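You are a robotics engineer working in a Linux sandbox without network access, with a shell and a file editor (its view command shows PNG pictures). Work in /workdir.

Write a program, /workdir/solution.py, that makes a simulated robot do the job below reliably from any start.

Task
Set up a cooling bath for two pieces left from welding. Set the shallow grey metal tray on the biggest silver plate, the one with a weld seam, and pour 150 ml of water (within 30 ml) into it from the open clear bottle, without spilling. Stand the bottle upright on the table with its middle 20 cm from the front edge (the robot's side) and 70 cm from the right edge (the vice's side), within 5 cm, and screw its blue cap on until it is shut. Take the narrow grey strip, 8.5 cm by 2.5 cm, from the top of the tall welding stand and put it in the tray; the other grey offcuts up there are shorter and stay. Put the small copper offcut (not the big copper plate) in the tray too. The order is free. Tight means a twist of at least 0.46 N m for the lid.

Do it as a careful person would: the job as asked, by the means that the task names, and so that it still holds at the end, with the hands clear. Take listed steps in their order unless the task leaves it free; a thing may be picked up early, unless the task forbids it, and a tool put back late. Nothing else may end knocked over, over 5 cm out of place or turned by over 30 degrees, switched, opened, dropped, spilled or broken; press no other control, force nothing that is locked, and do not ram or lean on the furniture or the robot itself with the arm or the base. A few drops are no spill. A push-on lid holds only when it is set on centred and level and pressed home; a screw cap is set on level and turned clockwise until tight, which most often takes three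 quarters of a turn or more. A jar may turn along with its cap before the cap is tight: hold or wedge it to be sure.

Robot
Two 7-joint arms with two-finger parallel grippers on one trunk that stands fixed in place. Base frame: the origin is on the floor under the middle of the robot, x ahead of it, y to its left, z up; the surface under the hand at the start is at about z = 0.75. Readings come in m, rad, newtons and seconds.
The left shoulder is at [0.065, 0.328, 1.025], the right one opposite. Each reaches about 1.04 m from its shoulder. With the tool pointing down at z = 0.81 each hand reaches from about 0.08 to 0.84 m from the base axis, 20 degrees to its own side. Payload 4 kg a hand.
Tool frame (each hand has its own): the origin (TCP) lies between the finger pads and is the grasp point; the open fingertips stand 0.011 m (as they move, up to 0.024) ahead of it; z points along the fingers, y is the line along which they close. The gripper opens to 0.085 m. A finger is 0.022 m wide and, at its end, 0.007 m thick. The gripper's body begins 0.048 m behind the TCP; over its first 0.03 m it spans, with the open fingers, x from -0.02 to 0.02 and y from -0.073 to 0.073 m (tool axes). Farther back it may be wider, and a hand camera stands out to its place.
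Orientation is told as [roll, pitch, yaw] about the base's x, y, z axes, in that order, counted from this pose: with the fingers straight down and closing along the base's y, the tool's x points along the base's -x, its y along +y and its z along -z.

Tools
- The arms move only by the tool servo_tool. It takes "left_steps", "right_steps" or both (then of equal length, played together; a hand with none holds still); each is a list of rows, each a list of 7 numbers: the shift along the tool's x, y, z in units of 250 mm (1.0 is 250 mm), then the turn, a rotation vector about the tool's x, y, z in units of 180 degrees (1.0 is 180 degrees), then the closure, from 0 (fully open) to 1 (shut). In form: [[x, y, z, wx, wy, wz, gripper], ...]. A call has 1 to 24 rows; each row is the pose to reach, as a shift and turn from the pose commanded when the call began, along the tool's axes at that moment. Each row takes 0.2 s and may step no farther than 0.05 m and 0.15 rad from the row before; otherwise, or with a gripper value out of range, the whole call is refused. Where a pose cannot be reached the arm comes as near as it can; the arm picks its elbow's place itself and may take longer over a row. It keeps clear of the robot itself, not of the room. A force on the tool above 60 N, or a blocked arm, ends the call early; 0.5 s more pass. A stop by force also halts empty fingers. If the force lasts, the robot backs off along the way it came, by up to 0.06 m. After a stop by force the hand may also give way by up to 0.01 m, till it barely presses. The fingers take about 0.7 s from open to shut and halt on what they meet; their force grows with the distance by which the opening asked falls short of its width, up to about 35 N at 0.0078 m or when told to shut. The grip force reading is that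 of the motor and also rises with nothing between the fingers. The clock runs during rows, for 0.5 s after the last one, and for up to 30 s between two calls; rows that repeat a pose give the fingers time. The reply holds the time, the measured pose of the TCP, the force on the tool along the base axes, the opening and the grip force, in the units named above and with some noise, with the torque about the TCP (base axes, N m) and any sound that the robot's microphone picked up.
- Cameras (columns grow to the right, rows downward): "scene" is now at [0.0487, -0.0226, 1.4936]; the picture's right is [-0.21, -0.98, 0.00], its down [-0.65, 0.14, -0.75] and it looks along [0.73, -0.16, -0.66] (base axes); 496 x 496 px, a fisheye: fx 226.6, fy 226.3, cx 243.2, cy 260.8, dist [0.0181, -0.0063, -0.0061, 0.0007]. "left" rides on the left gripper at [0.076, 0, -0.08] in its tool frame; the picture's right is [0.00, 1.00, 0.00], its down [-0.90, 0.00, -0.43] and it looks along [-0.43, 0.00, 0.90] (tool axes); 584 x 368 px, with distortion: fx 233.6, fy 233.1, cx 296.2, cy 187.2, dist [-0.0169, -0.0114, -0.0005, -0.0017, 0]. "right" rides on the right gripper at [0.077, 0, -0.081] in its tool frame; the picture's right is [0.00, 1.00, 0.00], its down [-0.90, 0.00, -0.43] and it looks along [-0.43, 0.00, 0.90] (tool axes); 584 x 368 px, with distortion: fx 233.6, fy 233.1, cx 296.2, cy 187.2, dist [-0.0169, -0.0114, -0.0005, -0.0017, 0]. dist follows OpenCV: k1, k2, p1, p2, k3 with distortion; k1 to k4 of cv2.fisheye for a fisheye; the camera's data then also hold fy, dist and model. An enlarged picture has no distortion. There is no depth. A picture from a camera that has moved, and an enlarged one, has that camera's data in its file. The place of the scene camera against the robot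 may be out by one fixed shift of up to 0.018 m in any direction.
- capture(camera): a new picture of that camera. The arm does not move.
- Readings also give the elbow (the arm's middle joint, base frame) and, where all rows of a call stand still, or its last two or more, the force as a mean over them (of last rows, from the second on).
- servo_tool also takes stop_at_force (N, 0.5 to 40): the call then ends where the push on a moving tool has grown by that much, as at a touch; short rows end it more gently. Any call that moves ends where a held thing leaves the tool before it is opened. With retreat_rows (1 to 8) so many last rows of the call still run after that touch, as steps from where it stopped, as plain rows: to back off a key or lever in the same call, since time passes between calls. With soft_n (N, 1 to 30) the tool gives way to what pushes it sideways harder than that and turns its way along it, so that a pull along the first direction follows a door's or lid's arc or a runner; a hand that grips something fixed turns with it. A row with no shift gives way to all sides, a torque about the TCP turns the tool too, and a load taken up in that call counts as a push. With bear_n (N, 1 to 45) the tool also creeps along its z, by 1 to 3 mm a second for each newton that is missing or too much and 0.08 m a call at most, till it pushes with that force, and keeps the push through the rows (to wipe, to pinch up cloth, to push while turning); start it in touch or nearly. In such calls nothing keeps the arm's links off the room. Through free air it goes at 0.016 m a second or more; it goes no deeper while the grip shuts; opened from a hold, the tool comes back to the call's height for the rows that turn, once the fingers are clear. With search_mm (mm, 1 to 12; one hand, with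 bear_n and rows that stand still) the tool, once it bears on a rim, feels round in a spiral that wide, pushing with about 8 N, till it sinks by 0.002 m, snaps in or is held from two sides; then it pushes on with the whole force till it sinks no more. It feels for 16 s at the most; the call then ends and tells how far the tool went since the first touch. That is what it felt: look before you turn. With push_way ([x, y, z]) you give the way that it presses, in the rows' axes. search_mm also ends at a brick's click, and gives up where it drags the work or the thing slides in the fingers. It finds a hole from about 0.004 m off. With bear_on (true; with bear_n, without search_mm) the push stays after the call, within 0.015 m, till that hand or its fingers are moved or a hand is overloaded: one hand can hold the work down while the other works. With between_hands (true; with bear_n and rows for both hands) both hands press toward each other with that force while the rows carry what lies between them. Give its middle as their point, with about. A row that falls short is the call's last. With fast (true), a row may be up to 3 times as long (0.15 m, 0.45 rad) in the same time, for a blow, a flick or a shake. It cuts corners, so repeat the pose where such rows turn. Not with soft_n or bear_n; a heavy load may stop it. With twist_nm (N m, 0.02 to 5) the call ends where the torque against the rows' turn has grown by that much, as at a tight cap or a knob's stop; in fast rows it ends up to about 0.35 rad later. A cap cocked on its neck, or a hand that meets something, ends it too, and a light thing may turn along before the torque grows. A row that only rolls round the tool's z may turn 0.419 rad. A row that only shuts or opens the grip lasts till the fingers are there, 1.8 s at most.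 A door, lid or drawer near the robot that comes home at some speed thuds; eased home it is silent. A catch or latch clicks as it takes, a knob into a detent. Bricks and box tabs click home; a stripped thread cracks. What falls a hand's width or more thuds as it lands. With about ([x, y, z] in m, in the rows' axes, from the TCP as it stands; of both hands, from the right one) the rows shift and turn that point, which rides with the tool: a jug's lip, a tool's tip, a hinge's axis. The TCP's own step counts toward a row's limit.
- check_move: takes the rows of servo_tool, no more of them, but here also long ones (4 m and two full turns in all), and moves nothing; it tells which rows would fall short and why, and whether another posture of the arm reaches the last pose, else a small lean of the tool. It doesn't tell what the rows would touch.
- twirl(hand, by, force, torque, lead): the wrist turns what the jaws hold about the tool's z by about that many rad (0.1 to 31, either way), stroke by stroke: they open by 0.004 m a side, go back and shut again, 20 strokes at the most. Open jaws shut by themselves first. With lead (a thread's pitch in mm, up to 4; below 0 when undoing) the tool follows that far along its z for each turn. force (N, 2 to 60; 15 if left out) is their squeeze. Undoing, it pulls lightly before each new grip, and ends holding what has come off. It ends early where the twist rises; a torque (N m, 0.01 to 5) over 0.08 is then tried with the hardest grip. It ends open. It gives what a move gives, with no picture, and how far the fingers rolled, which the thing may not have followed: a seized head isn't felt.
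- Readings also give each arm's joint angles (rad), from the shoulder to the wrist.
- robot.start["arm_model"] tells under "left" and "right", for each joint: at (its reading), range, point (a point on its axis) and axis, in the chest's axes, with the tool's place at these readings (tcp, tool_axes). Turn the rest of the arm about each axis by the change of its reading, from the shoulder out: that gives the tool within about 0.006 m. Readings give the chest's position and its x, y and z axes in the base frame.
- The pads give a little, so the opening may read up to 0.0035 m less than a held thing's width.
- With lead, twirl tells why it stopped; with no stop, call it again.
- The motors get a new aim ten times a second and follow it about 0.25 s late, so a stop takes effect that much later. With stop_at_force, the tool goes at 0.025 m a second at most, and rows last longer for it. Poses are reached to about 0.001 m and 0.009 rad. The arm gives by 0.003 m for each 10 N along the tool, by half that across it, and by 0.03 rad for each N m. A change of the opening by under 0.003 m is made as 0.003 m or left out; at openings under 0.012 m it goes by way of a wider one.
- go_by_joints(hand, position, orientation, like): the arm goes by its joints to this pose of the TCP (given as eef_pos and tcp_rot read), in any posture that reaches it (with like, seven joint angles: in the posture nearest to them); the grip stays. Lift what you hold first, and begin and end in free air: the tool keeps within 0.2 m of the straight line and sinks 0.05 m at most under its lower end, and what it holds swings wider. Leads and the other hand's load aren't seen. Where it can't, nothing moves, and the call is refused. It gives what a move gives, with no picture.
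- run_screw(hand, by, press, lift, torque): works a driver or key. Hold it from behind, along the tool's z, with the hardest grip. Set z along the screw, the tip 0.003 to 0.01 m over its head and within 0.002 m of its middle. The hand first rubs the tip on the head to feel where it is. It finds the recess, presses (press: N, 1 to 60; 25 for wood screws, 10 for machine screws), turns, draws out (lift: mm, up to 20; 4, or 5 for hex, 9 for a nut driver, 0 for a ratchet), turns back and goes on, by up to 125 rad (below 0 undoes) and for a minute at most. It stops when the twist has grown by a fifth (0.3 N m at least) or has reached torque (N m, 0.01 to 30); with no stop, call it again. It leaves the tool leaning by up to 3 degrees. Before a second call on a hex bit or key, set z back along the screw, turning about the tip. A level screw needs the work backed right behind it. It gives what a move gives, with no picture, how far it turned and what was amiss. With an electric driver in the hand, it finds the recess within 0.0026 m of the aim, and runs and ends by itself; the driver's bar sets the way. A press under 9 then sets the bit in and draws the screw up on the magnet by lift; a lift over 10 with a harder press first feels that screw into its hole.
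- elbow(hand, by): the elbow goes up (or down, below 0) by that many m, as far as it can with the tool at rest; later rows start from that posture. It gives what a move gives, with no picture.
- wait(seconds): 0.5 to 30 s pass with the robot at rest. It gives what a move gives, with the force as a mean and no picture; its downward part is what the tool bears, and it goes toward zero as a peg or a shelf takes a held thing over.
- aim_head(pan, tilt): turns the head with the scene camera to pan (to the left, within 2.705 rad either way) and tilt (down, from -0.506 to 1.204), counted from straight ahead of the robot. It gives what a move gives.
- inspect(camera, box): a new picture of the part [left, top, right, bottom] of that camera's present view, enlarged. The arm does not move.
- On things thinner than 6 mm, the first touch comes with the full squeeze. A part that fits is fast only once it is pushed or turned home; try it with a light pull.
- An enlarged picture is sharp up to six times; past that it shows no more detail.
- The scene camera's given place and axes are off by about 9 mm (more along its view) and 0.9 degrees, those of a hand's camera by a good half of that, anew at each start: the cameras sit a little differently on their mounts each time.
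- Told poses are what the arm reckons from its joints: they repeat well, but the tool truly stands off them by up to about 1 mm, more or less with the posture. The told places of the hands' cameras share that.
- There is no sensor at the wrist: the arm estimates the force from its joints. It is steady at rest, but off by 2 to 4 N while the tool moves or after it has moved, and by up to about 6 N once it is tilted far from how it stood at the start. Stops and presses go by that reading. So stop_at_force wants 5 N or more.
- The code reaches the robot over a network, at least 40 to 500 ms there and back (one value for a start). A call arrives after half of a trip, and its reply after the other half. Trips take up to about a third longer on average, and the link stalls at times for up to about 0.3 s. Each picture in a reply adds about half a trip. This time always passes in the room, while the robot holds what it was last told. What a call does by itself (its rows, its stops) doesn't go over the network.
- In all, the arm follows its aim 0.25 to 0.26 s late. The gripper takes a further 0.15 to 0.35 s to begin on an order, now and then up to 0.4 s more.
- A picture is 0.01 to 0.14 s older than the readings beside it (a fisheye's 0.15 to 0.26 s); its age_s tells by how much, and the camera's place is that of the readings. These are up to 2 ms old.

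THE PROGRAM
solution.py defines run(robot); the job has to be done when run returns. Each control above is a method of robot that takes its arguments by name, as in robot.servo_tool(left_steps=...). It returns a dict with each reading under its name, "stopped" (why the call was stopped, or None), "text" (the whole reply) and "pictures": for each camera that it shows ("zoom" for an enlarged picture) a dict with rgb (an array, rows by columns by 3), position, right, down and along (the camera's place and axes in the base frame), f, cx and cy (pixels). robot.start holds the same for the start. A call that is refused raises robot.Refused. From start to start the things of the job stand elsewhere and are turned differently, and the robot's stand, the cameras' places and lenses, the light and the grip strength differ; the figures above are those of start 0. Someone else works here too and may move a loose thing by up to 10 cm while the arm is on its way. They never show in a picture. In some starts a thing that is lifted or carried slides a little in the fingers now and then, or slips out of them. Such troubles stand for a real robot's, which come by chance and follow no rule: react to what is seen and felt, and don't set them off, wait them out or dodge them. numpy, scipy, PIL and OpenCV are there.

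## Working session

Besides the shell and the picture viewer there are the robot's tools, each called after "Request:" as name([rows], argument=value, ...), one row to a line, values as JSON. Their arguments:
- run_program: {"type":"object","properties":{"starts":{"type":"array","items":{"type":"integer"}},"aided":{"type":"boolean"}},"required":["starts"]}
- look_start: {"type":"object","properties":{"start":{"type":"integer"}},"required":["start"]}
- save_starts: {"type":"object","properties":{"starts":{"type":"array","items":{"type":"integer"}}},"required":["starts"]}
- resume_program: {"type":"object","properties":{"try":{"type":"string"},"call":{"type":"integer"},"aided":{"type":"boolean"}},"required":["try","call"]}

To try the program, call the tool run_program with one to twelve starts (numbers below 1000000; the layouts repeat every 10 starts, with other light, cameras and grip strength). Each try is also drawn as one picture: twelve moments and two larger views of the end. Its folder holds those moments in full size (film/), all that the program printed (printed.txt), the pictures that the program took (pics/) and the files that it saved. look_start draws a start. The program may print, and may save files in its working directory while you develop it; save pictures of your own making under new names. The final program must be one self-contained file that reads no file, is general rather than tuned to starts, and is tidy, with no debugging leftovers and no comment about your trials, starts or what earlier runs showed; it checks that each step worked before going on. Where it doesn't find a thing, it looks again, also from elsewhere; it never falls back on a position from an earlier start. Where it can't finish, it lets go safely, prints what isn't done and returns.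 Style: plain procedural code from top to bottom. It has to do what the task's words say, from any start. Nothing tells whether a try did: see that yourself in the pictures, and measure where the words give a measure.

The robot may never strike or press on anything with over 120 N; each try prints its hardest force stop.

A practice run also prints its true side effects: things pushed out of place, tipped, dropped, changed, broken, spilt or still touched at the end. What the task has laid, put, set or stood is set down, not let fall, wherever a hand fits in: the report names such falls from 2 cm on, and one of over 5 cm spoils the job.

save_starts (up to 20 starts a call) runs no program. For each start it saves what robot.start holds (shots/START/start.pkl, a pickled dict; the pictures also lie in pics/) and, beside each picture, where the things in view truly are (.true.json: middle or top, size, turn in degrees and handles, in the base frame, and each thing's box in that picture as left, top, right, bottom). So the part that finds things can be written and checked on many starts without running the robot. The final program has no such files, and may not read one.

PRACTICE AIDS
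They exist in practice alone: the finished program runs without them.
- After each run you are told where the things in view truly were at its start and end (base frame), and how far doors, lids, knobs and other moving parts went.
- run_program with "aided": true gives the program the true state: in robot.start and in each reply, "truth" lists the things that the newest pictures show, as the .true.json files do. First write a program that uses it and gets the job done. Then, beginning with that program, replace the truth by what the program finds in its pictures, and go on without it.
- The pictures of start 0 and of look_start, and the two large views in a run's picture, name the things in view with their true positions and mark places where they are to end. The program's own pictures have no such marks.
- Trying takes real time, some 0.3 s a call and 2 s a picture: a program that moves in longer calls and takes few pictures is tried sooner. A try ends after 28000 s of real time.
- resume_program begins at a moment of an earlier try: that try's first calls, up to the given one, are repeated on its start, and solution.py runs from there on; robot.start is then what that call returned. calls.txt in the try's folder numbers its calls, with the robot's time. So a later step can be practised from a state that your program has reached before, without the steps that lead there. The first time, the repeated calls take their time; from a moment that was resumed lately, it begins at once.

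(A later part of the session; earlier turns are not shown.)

```bash
cd /workdir; cat src/a_head* src/b_motion*
```

```text
"""Sets up a cooling bath on a welding table with a two-armed robot.

The strip and the copper offcut go into the tray, the tray goes onto the welded plate, 150 ml
of water are poured in, and the bottle is stood at its place and capped.

Lengths are in metres in the robot's base frame, angles in degrees and volumes in millilitres.
A "way" is a tool pose [x, y, z, yaw, lean]: the fingers lean from straight down towards the
heading yaw, and the hand camera rides on that side. A "spot" is a thing's [x, y, z, yaw], with
z the height of what it lies on and yaw the heading of its long side.
"""
from itertools import product

import cv2
import numpy as np
from scipy import ndimage
from scipy.optimize import least_squares
from scipy.spatial.transform import Rotation

UP = np.array([0.0, 0.0, 1.0])
FINGERS_DOWN = np.diag([-1.0, 1.0, -1.0])
HANDS = ('left', 'right')

# The job.
WATER_ML = 150.0
BOTTLE_FROM_CORNER = np.array([0.20, 0.70])
CAP_TORQUE = 0.7

# The furniture and the things: length, width and height.
TABLE = 0.75
STAND_TOP = 1.16
HOLE_PITCH = 0.1055
SIZE = {'tray': (0.16, 0.13, 0.03), 'plate': (0.16, 0.11, 0.006), 'strip': (0.085, 0.026, 0.002),
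        'copper': (0.06, 0.026, 0.004), 'cap': (0.038, 0.038, 0.016), 'ring': (0.038, 0.038, 0.0016),
        'rim': (0.1576, 0.1276, 0.0295)}
TRAY_WALL = 0.003
PIECES = ('strip', 'copper')
PINCH_LEANS = {'strip': (30, 20, 40, 10), 'copper': (0, 10, 20, 30, 40)}  # upright fingers ride over the thin strip
BOTTLE_RADIUS, BOTTLE_BORE, BOTTLE_HEIGHT = 0.04, 0.039, 0.218
RING_HEIGHT, CAP_SEAT, CAP_SHUT = 0.2012, 0.209, 0.2055
BEVEL = {'cap': 0.0009, 'ring': 0.0004}
LEAST_FIT = {'tray': 0.45, 'plate': 0.73, 'strip': 0.64, 'copper': 0.72, 'cap': 0.35, 'bottle': 0.38, 'ring': 0.3,
             'seen again': 0.55}

# What is fixed to the table or stays on it: ranges of x, y and z from the table's front right corner.
STAND_PARTS = {'stand top': ((0.345, 1.5), (1.165, 1.35), (0.36, 0.44)),
               'front legs': ((0.345, 0.40), (1.205, 1.35), (0.0, 0.44)),
               'back legs': ((0.535, 1.5), (1.19, 1.35), (0.0, 0.44))}
KEEP_OUT = {'stand': ((0.345, 1.5), (1.165, 1.35), (0.0, 0.44)), 'jig': ((0.05, 0.30), (1.28, 1.56), (0.0, 0.08)),
            'tools': ((0.32, 1.5), (0.0, 0.545), (0.0, 0.05)), 'back': ((0.57, 1.5), (0.0, 1.2), (0.0, 0.05)),
            'coupons': ((0.35, 0.57), (0.865, 1.067), (0.0, 0.001)), **STAND_PARTS}

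# The robot.
FULL_OPENING = 0.085
UPPER_ARM, FOREARM, WRIST_TO_TCP = 0.421, 0.314, 0.309
SHOULDER = {'left': np.array([0.06, 0.33, 1.025]), 'right': np.array([0.06, -0.33, 1.025])}
MIDDLE_YAW = {'left': -35.0, 'right': 30.0}
PARK = {'left': np.array([0.36, 0.40, 1.14, 0.0, 0.0]), 'right': np.array([0.38, -0.50, 1.10, 0.0, 0.0])}
OVER_ALL = TABLE + BOTTLE_HEIGHT + 0.075
TURNING_LEVEL = np.array([[0.42, -0.02, 1.10, -44.0, 0.0], [0.50, -0.10, 1.08, -44.0, 81.0], [0.42, -0.12, 1.08, -90.0, 81.0]])

# Handling the bottle: the grips' heights over its foot, their lean, and its gap to the table when carried.
POURING_GRIP, CAPPING_GRIP, GRIP_LEAN = 0.123, 0.095, 81.0
CARRY_GAP = 0.028
# Its bore holds this much per metre of level. The levels: what it keeps after one pour lying level,
# how much less for each degree beyond, and what a second pour at the same tilt drains.
ML_PER_METRE = 1e6 * np.pi * BOTTLE_BORE ** 2
LEVEL_KEPT, LEVEL_PER_DEGREE, LEVEL_DRAINED = 0.0575, 0.0054, 0.001

state = {}  # the robot, its latest readings, its cameras and what its hands hold
world = {}  # where each thing was last seen


# ---------------------------------------------------------------- moving the arms

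def call(tool, **arguments):
    """Uses one of the robot's controls and keeps its readings, which are taken afresh if the call is refused."""
    robot = state['robot']
    try:
        reply = getattr(robot, tool)(**arguments)
    except robot.Refused:
        state['now'].update(robot.wait(seconds=0.5))
        raise
    state['now'].update(reply)
    return reply


def wrap(angle, period, middle=0.0):
    return (angle - middle + period / 2) % period - period / 2 + middle


def heading(yaw):
    return np.array([np.cos(np.radians(yaw)), np.sin(np.radians(yaw)), 0.0])


def apart(a, b):
    """The level distance between two places."""
    return float(np.hypot(a[0] - b[0], a[1] - b[1]))


def raised(way, by):
    return way + np.array([0.0, 0.0, by, 0.0, 0.0])


def tool_axes(ways):
    """The tool's axes, as columns, for one way or many."""
    yaw, lean = np.radians(ways[..., 3]), np.radians(ways[..., 4])
    x = np.stack([np.cos(yaw) * np.cos(lean), np.sin(yaw) * np.cos(lean), np.sin(lean)], -1)
    y = np.stack([np.sin(yaw), -np.cos(yaw), 0 * yaw], -1)
    return np.stack([x, y, np.cross(x, y)], -1)


def pose(hand):
    turn = Rotation.from_euler('xyz', state['now'][hand + '_tcp_rot'])
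    return np.array(state['now'][hand + '_eef_pos']), turn.as_matrix() @ FINGERS_DOWN


def present_way(hand):
    position, axes = pose(hand)
    yaw = np.degrees(np.arctan2(axes[0, 1], -axes[1, 1]))
    lean = np.degrees(np.arctan2(axes[2, 0], -axes[2, 2]))
    return np.r_[position, wrap(yaw, 360, MIDDLE_YAW[hand]), lean]


def other_hand(hand):
    return 'left' if hand == 'right' else 'right'


def opening(hand):
    return state['now'][hand + '_grip_width']


def tip_reach(width):
    """How far the fingertips, which close on an arc, stand ahead of the TCP."""
    return np.sqrt(0.057 ** 2 - (width / 2 - 0.005) ** 2) - 0.032


def set_grip(hand, width):
    """Opens or shuts the fingers and tells the opening that they came to."""
    state['closure'][hand] = float(np.clip(1 - width / FULL_OPENING, 0, 1))
    call('servo_tool', **{hand + '_steps': [[0, 0, 0, 0, 0, 0, state['closure'][hand]]]})
    return opening(hand)


def follow(hand, poses, **options):
    """Plays (position, axes) pairs as rows. Tells why the arm was stopped, or None."""
    position, axes = pose(hand)
    for first in range(0, len(poses), 24):
        part = poses[first:first + 24]
        rows = [[*(axes.T @ (p - position) / 0.25).tolist(),
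                 *(Rotation.from_matrix(axes.T @ a).as_rotvec() / np.pi).tolist(),
                 state['closure'][hand]] for p, a in part]
        stopped = call('servo_tool', **{hand + '_steps': rows}, **options)['stopped']
        if stopped:
            return stopped
        position, axes = part[-1]
    return None


def spaced(ways, step, turn, ease=0):
    """Ways along a polyline, at most step and turn apart, starting and ending slowly over ease rows."""
    ways = np.array(ways)
    change = np.diff(ways, axis=0)
    rows = np.maximum(np.linalg.norm(change[:, :3], axis=1) / step, np.hypot(*change[:, 3:].T) / turn)
    marks = np.r_[0, np.cumsum(rows + 1e-9)]
    count = int(np.ceil(marks[-1])) + ease
    speed = np.minimum(np.minimum(np.arange(1, count + 1), np.arange(count, 0, -1)), ease + 1)
    along = np.cumsum(speed) / speed.sum() * marks[-1]
    return np.stack([np.interp(along, marks, column) for column in ways.T], -1)


def glide(hand, *ways, step=0.04, turn=7.0, ease=0, **options):
    """Moves in straight lines through the ways. Tells why the arm was stopped, or None."""
    samples = spaced([present_way(hand), *ways], step, turn, ease)
    return follow(hand, list(zip(samples[:, :3], tool_axes(samples))), **options)


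def touch_down(hand, way):
    """Feels down to the way and slightly past it. Tells how far above it the touch came, or None."""
    for force in (6, 9):
        stopped = glide(hand, raised(way, -0.015), step=0.002, stop_at_force=force)
        if not stopped:
            return None
        above = pose(hand)[0][2] - way[2]
        if above < 0.002:
            break
    return above


def lift_elbow(hand, slack=0.06):
    """Raises the elbow when it has sagged by more than the slack below its highest place."""
    position, axes = pose(hand)
    x, y, z = axes[:, 2]
    pointing = np.r_[position, np.degrees(np.arctan2([y, np.hypot(x, y)], [x, -z]))]
    sag = arm_joints(hand, pointing[None])[0][0, 2] - state['now'][hand + '_elbow'][2]
    if sag > slack:
        call('elbow', hand=hand, by=float(sag))


# ---------------------------------------------------------------- keeping clear

def hand_balls(width):
    """Balls [x, y, z, radius] in the tool frame that cover the gripper, its camera and the wrist."""
    balls = [[0.074, 0, -0.092, 0.026], [0.045, 0, -0.10, 0.02]]
    balls += [[0, 0, z, 0.046] for z in (-0.10, -0.14, -0.18, -0.22, -0.26, -0.31)]
    for side in (-1, 1):
        balls += [[0, side * (width / 2 + 0.003), tip_reach(width) - 0.008, 0.011],
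                  [0, side * (width / 2 + 0.006), -0.012, 0.014],
                  [0, side * (width / 2 + 0.014), -0.035, 0.017],
                  [0, side * (width / 4 + 0.033), -0.062, 0.022],
                  [0.05, side * 0.022, -0.17, 0.03]]
    return np.array(balls)


def arm_joints(hand, ways):
    """The elbow at its highest, the wrist, and how much reach is to spare, for each way."""
    along = tool_axes(ways)[:, :, 2]
    wrist = ways[:, :3] - WRIST_TO_TCP * along
    span = np.linalg.norm(wrist - SHOULDER[hand], axis=1, keepdims=True)
    out = (wrist - SHOULDER[hand]) / span
    upward = UP - out * out[:, 2:]
    upward /= np.linalg.norm(upward, axis=1, keepdims=True)
    cosine = np.clip((UPPER_ARM ** 2 + span ** 2 - FOREARM ** 2) / (2 * UPPER_ARM * span), -1, 1)
    elbow = SHOULDER[hand] + UPPER_ARM * (cosine * out + np.sqrt(1 - cosine ** 2) * upward)
    bend = np.arccos(np.clip(np.sum((wrist - elbow) * along, axis=1) / FOREARM, -1, 1))
    bearing = np.degrees(np.arctan2(out[:, 1], out[:, 0]))
    spare = np.min([0.725 - span[:, 0], span[:, 0] - 0.25, 0.2 * (1.98 - bend),
                    0.001 * (165 - np.abs(ways[:, 3] - bearing))], axis=0)
    return elbow, wrist, spare


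def robot_balls(hand):
    """Balls in the base frame that cover one arm as it stands, with what it holds."""
    position, axes = pose(hand)
    balls = np.vstack([hand_balls(opening(hand)), state['load'][hand]])
    balls[:, :3] = position + balls[:, :3] @ axes.T
    elbow, wrist = np.array(state['now'][hand + '_elbow']), position - WRIST_TO_TCP * axes[:, 2]
    links = np.vstack([np.linspace(SHOULDER[hand], elbow, 9), np.linspace(elbow, wrist, 7)])
    return np.vstack([balls, np.c_[links, np.full(len(links), 0.055)]])


def thing_balls(name, spot):
    """Balls in the base frame that cover the bottle or the outline of a flat thing."""
    if name == 'bottle':
        heights = [0.025, 0.05, 0.08, 0.11, 0.14, 0.17, 0.2]
        return np.c_[spot[:3] + np.outer(heights, UP), [0.042] * 5 + [0.035, 0.022]]
    length, width, height = SIZE[name]
    radius = min(max(height, width) / 2, 0.016)
    u, v = np.meshgrid(np.linspace(-1, 1, 5) * (length / 2 - 0.7 * radius),
                       np.linspace(-1, 1, 5 if name == 'tray' else 1) * (width / 2 - 0.7 * radius) * (name == 'tray'))
    middles = spot[:3] + np.outer(u, heading(spot[3])) + np.outer(v, heading(spot[3] + 90)) + UP * height / 2
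    return np.c_[middles, np.full(len(middles), radius)]


def in_tool_frame(balls, position, axes):
    return np.c_[(balls[:, :3] - position) @ axes, balls[:, 3]]


def on_table(from_front, from_right):
    """The place on the table at these distances from its front and right edges."""
    table = world['table']
    return table[:3] + from_front * heading(table[3]) + from_right * heading(table[3] + 90)


def obstacles(ignore):
    """Upright boxes (middle, yaw, half length, half width, corner radius, bottom, top) to stay out of."""
    boxes = []
    for name, (xs, ys, zs) in KEEP_OUT.items():
        if name not in ignore:
            middle = on_table(np.mean(xs), np.mean(ys))[:2]
            boxes.append((middle, world['table'][3], np.ptp(xs) / 2, np.ptp(ys) / 2, 0.0, TABLE + zs[0], TABLE + zs[1]))
    for name in ('tray', 'cap', 'copper', 'strip', 'plate'):
        if name in world and name not in ignore and world[name][2] < TABLE + 0.05:
            spot, (length, width, height) = world[name], SIZE[name]
            boxes.append((spot[:2], spot[3], length / 2, width / 2, 0.0, TABLE, spot[2] + height))
    if 'bottle' in world and 'bottle' not in ignore:
        boxes.append((world['bottle'][:2], 0.0, 0.0, 0.0, BOTTLE_RADIUS, TABLE, TABLE + 0.18))
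        boxes.append((world['bottle'][:2], 0.0, 0.0, 0.0, 0.025, TABLE, TABLE + BOTTLE_HEIGHT + 0.008))
    return boxes


def clearance(hand, ways, balls, ignore=()):
    """For each way, the least of: the gap to obstacles, that to the other arm, and the spare reach."""
    ways = np.atleast_2d(ways)
    elbow, wrist, spare = arm_joints(hand, ways)
    forearm = np.stack([elbow + (wrist - elbow) * share for share in (0, 0.25, 0.5, 0.75)], 1)
    points = ways[:, None, :3] + np.einsum('nij,mj->nmi', tool_axes(ways), balls[:, :3])
    points, radii = np.concatenate([points, forearm], 1), np.r_[balls[:, 3], [0.05] * 4]
    gap = spare + 0.01 * (spare > 0)
    for middle, yaw, half_length, half_width, rounding, bottom, top in obstacles(ignore):
        offset = points[..., :2] - middle
        outside = np.hypot(np.maximum(np.abs(offset @ heading(yaw)[:2]) - half_length, 0),
                           np.maximum(np.abs(offset @ heading(yaw + 90)[:2]) - half_width, 0)) - rounding
        over = np.maximum(points[..., 2] - top, bottom - points[..., 2])
        distance = np.hypot(np.maximum(outside, 0), np.maximum(over, 0)) + np.minimum(np.maximum(outside, over), 0)
        low = top < TABLE + 0.06
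        gap = np.minimum(gap, (distance - radii).min(1) * (3 if low else 1))
    if 'arm' not in ignore:
        other = robot_balls(other_hand(hand))
        distance = np.linalg.norm(points[:, :, None] - other[:, :3], axis=-1) - other[:, 3]
        gap = np.minimum(gap, (distance.min(2) - radii).min(1) - 0.01)
    return gap


def plan_route(hand, start, goal, levels, balls, ignore=()):
    """Ways from start to goal that cross at the first of the levels where there is room, and their cost."""
    generator = np.random.default_rng(0)
    for rank, level in enumerate(levels):
        lifted, over = raised(start, max(level - start[2], 0)), raised(goal, max(level - goal[2], 0))
        best, best_cost = None, np.inf
        for trial in range(240):
            shares = np.sort(generator.uniform(0.1, 0.9, min(trial, 1 + trial % 2)))
            vias = lifted + np.outer(shares, over - lifted)
            vias[:, :2] += generator.normal(0, 0.11, (len(shares), 2))
            vias[:, 0] = np.maximum(vias[:, 0], world['table'][0] + 0.07)
            if trial % 3 == 2:
                vias[:, 2] = max(lifted[2], over[2])
            ways = [start, lifted, *vias, over, goal]
            samples = spaced(ways, 0.02, 10.0)
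            if 0.01 * len(samples) >= best_cost:
                continue
            gap = clearance(hand, samples, balls, ignore)
            cost = 0.01 * len(samples) + np.sum(np.maximum(1 - gap / 0.04, 0) ** 2) * 0.2
            if gap.min() > 0 and cost < best_cost:
                best, best_cost = ways[1:], cost
        if best is not None:
            return best, best_cost + 5 * rank
    return None, np.inf


def travel(hand, goal, ignore=()):
    """Takes an empty hand to the goal, over everything that stands on the table."""
    balls = hand_balls(opening(hand))
    for _ in range(3):
        start = present_way(hand)
        direct = spaced([start, goal], 0.02, 10.0)
        if apart(start, goal) < 0.06 and clearance(hand, direct, balls, ignore).min() > 0:
            ways = [goal]
        else:
            start = back_out(hand, balls, ignore)
            ways = plan_route(hand, start, goal, [OVER_ALL, STAND_TOP + 0.11, TABLE], balls, ignore)[0]
        if ways is None:
            raise RuntimeError('the %s hand has no free way' % hand)
        stopped = glide(hand, *ways)
        lift_elbow(hand)
        if not stopped and np.linalg.norm(pose(hand)[0] - goal[:3]) < 0.01:
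            return
    raise RuntimeError('the %s hand did not get where it was sent' % hand)


def back_out(hand, balls, ignore):
    """Rises straight up while the hand stands too close to something to plan from there."""
    for _ in range(6):
        if clearance(hand, present_way(hand), balls, ignore)[0] > 0:
            break
        glide(hand, raised(present_way(hand), 0.04), step=0.02)
    return present_way(hand)


def unfold(hand):
    """Brings an arm into the posture with the elbow up and every joint far from its limits, and parks it."""
    place = np.array([0.33, SHOULDER[hand][1], STAND_TOP + 0.12 * (hand == 'left')])
    position, axes = pose(hand)
    follow(hand, [(p, axes) for p in np.linspace(position, place, 7)[1:]])
    for _ in range(3):
        try:
            call('go_by_joints', hand=hand, position=place.tolist(), orientation=[0.0, 0.0, float(np.pi)],
                 like=[0.0, 0.0, 0.0, 1.5, 0.0, 1.6, 0.0])
            break
        except state['robot'].Refused:
            call('elbow', hand=hand, by=-0.03)
    glide(hand, PARK[hand])


def is_level(hand):
    return present_way(hand)[4] > 60


def park(hand):
    """Takes an empty hand out of the way, pointing down, and unfolds its arm if that has wound itself up."""
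    if is_level(hand):
        travel(hand, TURNING_LEVEL[2])
        glide(hand, TURNING_LEVEL[1], TURNING_LEVEL[0])
        lift_elbow(hand)
    if np.abs(present_way(hand) - PARK[hand])[:3].max() > 0.02:
        travel(hand, PARK[hand])
        joints = state['now'][hand + '_joint angles']
        if abs(joints[0]) > 1.1 or joints[5] < 0:
            unfold(hand)


def turn_level():
    """Turns the left hand level, high over the table, with its elbow up."""
    if not is_level('left'):
        park('left')
        travel('left', TURNING_LEVEL[0])
        for way in TURNING_LEVEL[1:]:
            glide('left', way)
            lift_elbow('left')


# ---------------------------------------------------------------- gripping and carrying

def yaws_for(hand, yaw):
    """The headings within the wrist's range that equal yaw but for half turns."""
    options = wrap(yaw, 180, MIDDLE_YAW[hand]) + 180 * np.arange(-1, 2)
    return [float(option) for option in options if abs(option - MIDDLE_YAW[hand]) < 170]


def pinch_way(point, yaw, lean, width):
    """The way at which the lowest corner of the fingertips is at the point."""
    axes = tool_axes(np.array([0, 0, 0, yaw, lean], float))
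    return np.r_[point - axes[:, 2] * tip_reach(width) + axes[:, 0] * 0.011 * (lean > 0), yaw, lean]


def viewpoint(way):
    """A way above a grip from which the hand camera sees past the fingers."""
    return way + np.r_[0.075 * UP - 0.02 * heading(way[3]), 0, 0]


def approach_gap(hand, way, width, ignore):
    """The clearance on the way down to a grip."""
    top = raised(viewpoint(way), max(OVER_ALL - viewpoint(way)[2], 0))
    column = np.vstack([top, spaced([top, viewpoint(way), raised(way, 0.02), way], 0.02, 10)])
    return clearance(hand, column, hand_balls(width), ignore).min()


def take_hold(hand, name):
    """Notes that the hand now carries the thing."""
    state['held'][hand] = name
    state['load'][hand] = in_tool_frame(thing_balls(name, world[name]), *pose(hand))


def let_go(hand, width):
    set_grip(hand, width)
    state['held'][hand], state['load'][hand] = None, np.zeros((0, 4))


def withdraw(hand, width):
    """Opens the fingers and rises from a grip to its viewpoint."""
    let_go(hand, width)
    glide(hand, raised(present_way(hand), 0.04), viewpoint(present_way(hand)), step=0.02)


def still_holds(hand, width):
    return opening(hand) > width - max(0.3 * width, 0.0012)


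def loaded_balls(hand):
    return np.vstack([hand_balls(opening(hand)), state['load'][hand]])


def way_out(hand, ignore):
    """The nearest way, level with the present one, at which the hand and its load stand clear."""
    here, directions = present_way(hand), np.array([[*heading(yaw), 0, 0] for yaw in range(0, 360, 30)])
    for far in np.arange(0, 0.07, 0.02):
        gaps = clearance(hand, here + far * directions, loaded_balls(hand), ignore)
        if gaps.max() > 0.2 * far:
            return here + far * directions[gaps.argmax()]
    return here


def loaded_route(hand, goal, levels, ignore):
    start = way_out(hand, ignore)
    ways = plan_route(hand, start, goal, levels, loaded_balls(hand), ignore)[0]
    if ways is None:
        raise RuntimeError('the %s hand has no free way with the %s' % (hand, state['held'][hand]))
    return [start, *ways]


def carry(hand, goal, levels, width, ignore, step=0.02):
    """Takes the hand with its load to the goal. Tells whether the load is still in it."""
    for _ in range(3):
        if not still_holds(hand, width):
            return False
        glide(hand, *loaded_route(hand, goal, levels, ignore), step=step, turn=5.0, ease=3)
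        if np.linalg.norm(pose(hand)[0] - goal[:3]) < 0.01:
            return still_holds(hand, width)
    raise RuntimeError('the %s hand was held up with the %s' % (hand, state['held'][hand]))


def room_at(place, ignore=()):
    """The level gap between a place and the nearest thing or the table's front edge."""
    gaps = [(place[:3] - on_table(0, 0)) @ heading(world['table'][3])]
    for middle, yaw, half_length, half_width, rounding, *_ in obstacles(ignore):
        offset = place[:2] - middle
        gaps.append(np.hypot(max(abs(offset @ heading(yaw)[:2]) - half_length, 0),
                             max(abs(offset @ heading(yaw + 90)[:2]) - half_width, 0)) - rounding)
    return min(gaps)
```

```bash
cd /workdir; wc src/*; sed -n 1,420p src/e_steps*
```

```text
   70   548  3530 src/a_head.py
  418  2243 18043 src/b_motion.py
  109   728  5270 src/c_camera.py
  339  2390 18513 src/d_find.py
  935  4942 41545 src/e_steps.py
 1871 10851 86901 total


# ---------------------------------------------------------------- keeping track of the things

def overview():
    """Enlarged views of the table's near half from the head."""
    return [zoom('scene', np.array([0.45, y, TABLE]), 0.3) for y in (-0.3, 0.14)]


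def survey():
    """Looks over the table with every camera, calibrates them and finds the things."""
    views = [as_view(camera, state['robot'].start['pictures'][camera]) for camera in HANDS]
    for hand in HANDS:
        unfold(hand)
    call('aim_head', pan=0.0, tilt=0.95)
    views += [look('scene'), look('left'), look('right')] + overview()
    tours = {'left': [(0.36, 0.18, 1.08, -20, 20), (0.42, 0.08, 1.05, -110, 15), (0.33, 0.15, 1.05, 50, 5)],
             'right': [(0.42, -0.55, 1.06, -50, 25), (0.50, -0.20, 1.05, 10, 20), (0.38, -0.12, 1.05, 110, 15)]}
    for hand in HANDS:
        for way in tours[hand]:
            glide(hand, np.array(way, float))
            views.append(look(hand))
        glide(hand, PARK[hand])
    world['table'] = table_corner(*calibrate(views))
    state['first views'] = views
    for name in ('bottle', 'tray', 'plate', 'cap', 'copper'):
        spot = find(name, views)
        if spot is not None:
            note(name, spot)
    locate('bottle', 'tray', 'plate')


def in_tray(name):
    """Whether the piece was last seen lying on the tray's floor."""
    return name in world and 'tray' in world and not on_stand(world[name]) and lies_over(world[name], 'tray', 0.012)


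def shift_tray(spot):
    """Keeps the tray's new spot; what lies in it goes with it."""
    before = world.get('tray', spot)
    turn = Rotation.from_euler('z', spot[3] - before[3], degrees=True)
    for piece in filter(in_tray, PIECES):
        world[piece] = np.r_[spot[:3] + turn.apply(world[piece][:3] - before[:3]), world[piece][3] + spot[3] - before[3]]
    world['tray'] = spot


def note(name, spot):
    """Keeps the spot at which a thing has been seen, and tells whether it is a different one."""
    before = world.get(name, spot)
    spot = np.r_[spot[:3], 0.0 if name in ('cap', 'bottle') else wrap(spot[3], 180, before[3])]
    if name == 'tray':
        shift_tray(spot)
    world[name] = spot
    return apart(spot, before) > 0.012 or abs(spot[3] - before[3]) > 10


def search_stand():
    """Looks at the stand's top from several sides. Returns the strip's spot there, or None."""
    (front, _), sides, _ = KEEP_OUT['stand']
    middle = on_table(front + 0.12, np.mean(sides)) + (STAND_TOP - TABLE) * UP
    views, spot = [], None
    for shift, yaw, lean in (((-0.16, 0.0), 0, 42), ((-0.15, -0.11), 20, 38), ((-0.15, 0.06), -25, 38)):
        if spot is None:
            travel('left', np.r_[middle[:2] + shift, STAND_TOP + 0.125, yaw, lean])
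            views.append(zoom('left', middle, 0.12))
            spot = find('strip', views, near=np.r_[middle, 0]) if len(views) > 1 else None
    return spot


def search_table(name, last):
    """Looks from the head, and with the empty hands above the last spot and from other sides. Returns a spot or None."""
    tour = [('right', (0.45, -0.22, 1.06, 10, 20)), ('left', (0.40, 0.12, 1.06, -40, 20)), ('left', (0.34, 0.22, 1.06, 15, 15)),
            ('right', (0.36, -0.15, 1.06, 110, 15)), ('left', (0.36, 0.10, 1.06, -120, 15)), ('right', (0.36, -0.42, 1.06, -20, 15))]
    if last is not None:
        last = np.r_[last[:2], TABLE, last[3]]
        hand = 'left' if last[1] > 0 and not state['held']['left'] else 'right'
        tour.insert(0, (hand, (*(last - 0.05 * np.r_[heading(MIDDLE_YAW[hand]), 0])[:2], 1.06, MIDDLE_YAW[hand], 0)))
    views = overview()
    for hand, way in tour:
        way = np.array(way, float)
        if state['held'][hand] or clearance(hand, way, hand_balls(opening(hand)))[0] < 0.005:
            continue
        travel(hand, way)
        views.append(look(hand))
        spot = None if last is None else find(name, views + [zoom(hand, last, 0.15)], near=last)
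        park(hand)
        spot = find(name, views) if spot is None else spot
        if spot is not None:
            return spot
    return None


def search(name):
    """Finds a thing that is not where it was thought to be."""
    last, spot = world.get(name), None
    for hand in HANDS:
        if not state['held'][hand]:
            park(hand)
    if name == 'strip' and (last is None or on_stand(last)):
        spot = search_stand()
    if spot is None:
        spot = search_table(name, last)
    if spot is None:
        world.pop(name, None)
        raise RuntimeError('the %s is not to be seen' % name)
    note(name, spot)


def locate(*names):
    for name in names:
        if name not in world:
            search(name)


def moved_meanwhile(name):
    """Looks from the head whether a thing has been moved, and keeps its new spot if so."""
    balls = thing_balls(name, world[name])
    top = balls[balls[:, 2] > balls[:, 2].max() - 0.01, :3]
    view = zoom('scene', top.mean(0), 0.2)
    spot = find(name, [view], near=world[name]) if hidden(view, top, view['robot']).mean() < 0.4 else None
    return spot is not None and apart(spot, world[name]) > 0.012 and note(name, spot)


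def look_closely(hand, name):
    """Looks at a thing below the hand, or searches for it. Tells whether it lies about where it was thought to."""
    before = world[name]
    views = [look(hand), zoom(hand, before, SIZE[name][0] / 2 + 0.025)]
    spot = find(name, views, near=before)
    if spot is None and name in PIECES:
        spot = find_again(name, views, before)
    if spot is None and not on_stand(before):
        glide(hand, raised(present_way(hand), 0.12))
        spot = find(name, [look(hand), zoom(hand, before, 0.14)], near=before)
    if spot is None:
        search(name)
        return False
    return not note(name, spot)


def find_dropped(hand, name):
    """Looks for a thing that has just slipped out of the hand."""
    here = present_way(hand)
    let_go(hand, SIZE[name][1] + 0.012)
    world[name] = np.r_[here[:2], STAND_TOP if over_part(here, 'stand') else TABLE, here[3]]
    search(name)


# ---------------------------------------------------------------- the strip and the copper offcut

def drop_way(hand, name, grip):
    """The best way to lay a piece that was taken at the way grip on the tray's floor, its spot there, and their merit."""
    tray, other = world['tray'], 'copper' if name == 'strip' else 'strip'
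    taken = thing_balls(other, world[other])[:, :3] if other in world else np.zeros((1, 3))
    best = (None, None, -np.inf)
    for side, reach in ((90, 0.022), (270, 0.022), (0, 0.028), (180, 0.028)):
        bed = np.r_[tray[:3] + reach * heading(tray[3] + side) + TRAY_WALL * UP, tray[3] + side + 90]
        overlaps = np.linalg.norm(thing_balls(name, bed)[:, None, :3] - taken, axis=-1).min() < 0.034
        for yaw in yaws_for(hand, bed[3]):
            turn = Rotation.from_euler('z', yaw - grip[3], degrees=True)
            way = np.r_[bed[:3] + turn.apply(grip[:3] - world[name][:3]), yaw, grip[4]]
            gap = approach_gap(hand, way, SIZE[name][1] + 0.012, ('tray', *PIECES, 'plate', 'arm'))
            merit = min(gap, 0.02) - 0.00005 * abs(yaw - grip[3]) - overlaps
            if gap > 0 and merit > best[2]:
                best = (way, bed, merit)
    return best


def hands_for(spot):
    """The hands that can work at the spot while the other one is parked."""
    return [hand for hand in HANDS if apart(spot, PARK[other_hand(hand)]) > 0.15]


def piece_grips(name, misses):
    """The ways to pinch a flat piece by its long edges, best first, as (hand, way)."""
    spot, width = world[name], SIZE[name][1]
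    ignore = (name, 'plate', 'arm', 'stand', *STAND_PARTS) if on_stand(spot) else (name, 'plate', 'coupons', 'arm')
    backs = np.roll((0.018, 0.026, 0.008) if on_stand(spot) else (0.0, 0.014, -0.014), -misses)
    options = []
    for back in backs:
        for hand in hands_for(spot):
            for yaw in yaws_for(hand, spot[3]):
                for rank, lean in enumerate(PINCH_LEANS[name]):
                    way = pinch_way(spot[:3] - back * heading(yaw), yaw, lean, width)
                    gap = approach_gap(hand, way, width + 0.012, ignore)
                    merit = drop_way(hand, name, way)[2] if gap > 0 else -np.inf
                    if np.isfinite(merit):
                        options.append((merit + min(gap, 0.03) - 0.003 * rank, hand, way))
        if options:
            break
    return [option[1:] for option in sorted(options, key=lambda option: -option[0])]


def way_off_stand(hand, hover):
    """Ways from over the stand down to the height of the way hover, over open table where a slipped piece is within reach."""
    start, best, best_cost = present_way(hand), [], np.inf
    for place in level_sheet(on_table(0.26, 1.04), (0.12, 0.16), 0.02).reshape(-1, 3):
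        passes = any(lies_over(point, 'tray', -0.035) for point in np.linspace(start[:3], place, 20))
        cost = apart(place, on_table(0.27, 1.07)) + 3 * max(0.07 - room_at(place), 0) + passes
        for yaw in (hover[3], start[3]):
            ways = [np.r_[place[:2], start[2:]], np.r_[place[:2], hover[2], yaw, hover[4]]]
            if cost < best_cost and clearance(hand, spaced(ways, 0.02, 10), loaded_balls(hand)).min() > 0.008:
                best, best_cost = ways, cost
    return best


def lay_in_tray(hand, name):
    """Carries a piece that the hand has just gripped low over the tray's rim and sets it down. Tells whether it got there."""
    width, grip, over_rim = SIZE[name][1], present_way(hand), SIZE['tray'][2] + 0.009
    glide(hand, raised(grip, 0.05 if on_stand(grip) else over_rim), step=0.01, ease=2)
    for _ in range(5):
        if not still_holds(hand, width):
            return False
        moved_meanwhile('bottle')
        drop, bed, _ = drop_way(hand, name, grip)
        if drop is None:
            break
        hover = raised(drop, over_rim)
        ways = way_off_stand(hand, hover) if pose(hand)[0][2] > STAND_TOP else []
        if ways:
            glide(hand, *ways, step=0.03, turn=6.0, ease=3)
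        if not carry(hand, hover, [hover[2], OVER_ALL], width, (*PIECES, 'plate', 'tray')):
            return False
        tray = find('tray', [look(hand), zoom('scene', world['tray'], 0.2)], near=world['tray'])
        if tray is not None and apart(tray, world['tray']) > 0.008:
            note('tray', tray)
            continue
        glide(hand, raised(drop, 0.014), step=0.01)
        touch_down(hand, drop)
        if not still_holds(hand, width):
            return False
        world[name] = bed
        withdraw(hand, width + 0.010)
        return True
    raise RuntimeError('there is no room to lay it in the tray')


def drag_shifts(name):
    """The straight shifts that bring a piece into the most room without its meeting anything, as (room, shift)."""
    spot, balls, options = world[name], thing_balls(name, world[name])[::2], []
    for far, yaw in product((0.05, 0.08, 0.12, 0.16), range(0, 360, 20)):
        shift = far * heading(yaw)
        passed = product(balls, np.linspace(0.025, far, 6))
        if all(room_at(ball[:3] + part * heading(yaw), (name, 'stand', 'stand top')) > ball[3] + 0.003 for ball, part in passed):
            options.append((min(room_at(spot[:3] + shift, (name,)), 0.09), shift))
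    return sorted(options, key=lambda option: -option[0])[:8]


def drag_move(name):
    """The best way to draw a piece into the open under the shut fingertips, as (hand, first way, last way), or None."""
    spot, (length, _, height), ignore = world[name], SIZE[name], (name, 'plate', 'arm')
    shifts, balls = drag_shifts(name), hand_balls(0.0)
    best, best_merit = None, -np.inf
    for hand, along, turn, lean in product(hands_for(spot), (-0.35, 0, 0.35), range(-160, 161, 20), (30, 45, 60)):
        point = spot[:3] + along * length * heading(spot[3]) + height * UP
        first = pinch_way(point, MIDDLE_YAW[hand] + turn, lean, 0.0)
        for room, shift in shifts if clearance(hand, first, balls, (*ignore, 'stand'))[0] > 0.005 else []:
            last = first + np.r_[shift, 0, 0]
            ways = spaced([raised(last, 0.02), raised(first, 0.02), first, last], 0.02, 10)
            gap = min(clearance(hand, ways, balls, (*ignore, 'stand')).min(), approach_gap(hand, last, 0.0, ignore))
            merit = min(gap, 0.025) + 0.3 * room - 0.0001 * lean
            if gap > 0.005 and merit > best_merit:
                best, best_merit = (hand, first, last), merit
    return best


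def drag_out(name):
    """Draws a piece that lies where there is no room to pinch it into the open, and finds it there."""
    move = None if on_stand(world[name]) else drag_move(name)
    if move is None:
        raise RuntimeError('there is no room for the hand')
    hand, first, last = move
    park(other_hand(hand))
    set_grip(hand, 0)
    travel(hand, viewpoint(last), ignore=(name, 'plate'))
    glide(hand, raised(last, 0.02), step=0.02)
    if not glide(hand, raised(first, 0.02), step=0.005, stop_at_force=12) and touch_down(hand, first) is not None:
        here = present_way(hand)
        glide(hand, here + last - first, step=0.007, ease=2, bear_n=7, push_way=(-pose(hand)[1][2]).tolist())
        world[name] = world[name] + np.r_[(present_way(hand) - here)[:2], 0, 0]
    glide(hand, raised(present_way(hand), 0.02), raised(last, 0.02), viewpoint(last), step=0.01)
    search(name)


def fetch_piece(name):
    """Puts the strip or the copper offcut into the tray."""
    width, misses = SIZE[name][1], 0
    if name in state['tried'] and name in world and not in_tray(name):
        search(name)
    state['tried'].add(name)
    locate('bottle', 'tray', name)
    for _ in range(12):
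        if in_tray(name):
            return
        moved_meanwhile('bottle')
        moved_meanwhile('tray')
        grips = piece_grips(name, misses)
        if not grips:
            if not make_room(piece_grips, name, misses):
                drag_out(name)
            continue
        hand, way = grips[0]
        park(other_hand(hand))
        set_grip(hand, width + (0.008 if on_stand(world[name]) else 0.012))
        travel(hand, viewpoint(way), ignore=(name, 'plate'))
        if not look_closely(hand, name):
            continue
        grips = [grip for by, grip in piece_grips(name, misses) if by == hand and np.abs(grip - way)[3:].max() < 15]
        if not grips:
            continue
        way = grips[0]
        glide(hand, raised(way, 0.035))
        glide(hand, raised(way, 0.005), step=0.005, stop_at_force=10)
        above = touch_down(hand, way)
        if above is not None and above < 0.0025 + 0.0005 * misses:
            glide(hand, raised(present_way(hand), 0.0006))
            set_grip(hand, 0)
        if not width - 0.0007 - 0.0005 * misses < opening(hand) < width + 0.003:
            misses += 1
            withdraw(hand, width + 0.012)
            continue
        take_hold(hand, name)
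        if lay_in_tray(hand, name):
            look_closely(hand, name)
        else:
            find_dropped(hand, name)
    raise RuntimeError('it could not be gripped')


# ---------------------------------------------------------------- the tray

def wall_reach(wall):
    return SIZE['tray'][1 if wall % 180 else 0] / 2 - TRAY_WALL / 2


def wall_way(tray, wall, yaw):
    """The way that pinches the middle of a tray's wall; wall is its heading from the tray's long side."""
    return pinch_way(tray[:3] + wall_reach(wall) * heading(tray[3] + wall) + 0.009 * UP, yaw, 0, TRAY_WALL)


def tray_move(hand, bed):
    """The best way to take the tray by a wall and set it on the bed, as (hand, wall, grip, set-down way), or None."""
    tray, ignore, options = world['tray'], ('tray', 'plate', *filter(in_tray, PIECES), 'arm'), []
    for wall in (90, 270, 0, 180):
        for yaw in yaws_for(hand, tray[3] + wall + 90):
            grip = wall_way(tray, wall, yaw)
            gap = approach_gap(hand, grip, 0.025, ignore)
            load = in_tool_frame(thing_balls('tray', tray), grip[:3], tool_axes(grip))
            for end_yaw in yaws_for(hand, bed[3] + wall + 90):
                end = wall_way(np.r_[bed[:3], tray[3] + end_yaw - yaw], wall, end_yaw)
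                end_gap = min(approach_gap(hand, end, 0.02, ignore), clearance(hand, end, load, ignore + ('tools', 'back', 'coupons'))[0])
                if min(gap, end_gap) > 0:
                    merit = min(gap, 0.03) + min(end_gap, 0.03) - 0.0001 * abs(end_yaw - yaw) - 0.015 * (wall % 180 == 0)
                    options.append((merit, wall, grip, end, load))
    best, best_cost = None, np.inf
    for merit, wall, grip, end, load in sorted(options, key=lambda option: -option[0])[:4]:
        balls = np.vstack([hand_balls(TRAY_WALL), load])
        cost = plan_route(hand, raised(grip, 0.035), raised(end, 0.03), [TABLE], balls, ignore)[1] - 20 * merit
        if cost < best_cost:
            best, best_cost = (hand, wall, grip, end), cost
    return best


def next_tray_move():
    """A move onto the plate with the right hand, or one with the left hand that brings a far tray within its reach."""
    move = None
    for aside in (0.0, 0.012, -0.012):
        move = move or tray_move('right', world['plate'] + [0, aside, SIZE['plate'][2], 0])
    for from_front, from_right in ((0.17, 1.04), (0.26, 0.98), (0.12, 0.95)):
        if move is None and apart(world['tray'], SHOULDER['right']) > 0.66:
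            move = tray_move('left', np.r_[on_table(from_front, from_right), world['tray'][3]])
    return move


def tray_on_plate():
    return apart(world['tray'], world['plate']) < 0.02


def set_tray_down(hand, wall, end):
    """Carries the gripped tray low over the table and sets it down at the way end, unless it is lost on the way."""
    width, grip, ignore = opening(hand), present_way(hand), ('tray', 'plate', *filter(in_tray, PIECES))
    glide(hand, raised(grip, 0.035), step=0.01, ease=2)
    moved_meanwhile('bottle')
    if carry(hand, raised(end, 0.03), [TABLE], width, ignore, step=0.015):
        glide(hand, raised(end, 0.016), step=0.01)
        touch_down(hand, end)
    here = present_way(hand)
    yaw = world['tray'][3] + here[3] - grip[3]
    middle = here[:3] - wall_reach(wall) * heading(yaw + wall)
    shift_tray(np.r_[middle[:2], level_under('tray', middle), yaw])
    withdraw(hand, 0.02)


def move_tray():
    """Sets the tray, with what lies in it, on the welded plate."""
    locate('bottle', 'tray', 'plate')
    for _ in range(12):
        if tray_on_plate():
            return
        moved_meanwhile('bottle')
        moved_meanwhile('plate')
        move = next_tray_move()
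        if move is None:
            if not make_room(next_tray_move):
                raise RuntimeError('there is no room for the hand')
            continue
        hand, wall, grip, end = move
        park(other_hand(hand))
        set_grip(hand, 0.025)
        travel(hand, viewpoint(grip), ignore=('tray',))
        yaw = grip[3] - world['tray'][3]
        if not look_closely(hand, 'tray'):
            continue
        grip = wall_way(world['tray'], wall, world['tray'][3] + yaw)
        glide(hand, raised(grip, 0.03))
        if glide(hand, grip, step=0.005, stop_at_force=8) or not 0.001 < set_grip(hand, 0) < 0.007:
            withdraw(hand, 0.025)
            continue
        take_hold(hand, 'tray')
        set_tray_down(hand, wall, end)
        look_closely(hand, 'tray')
```

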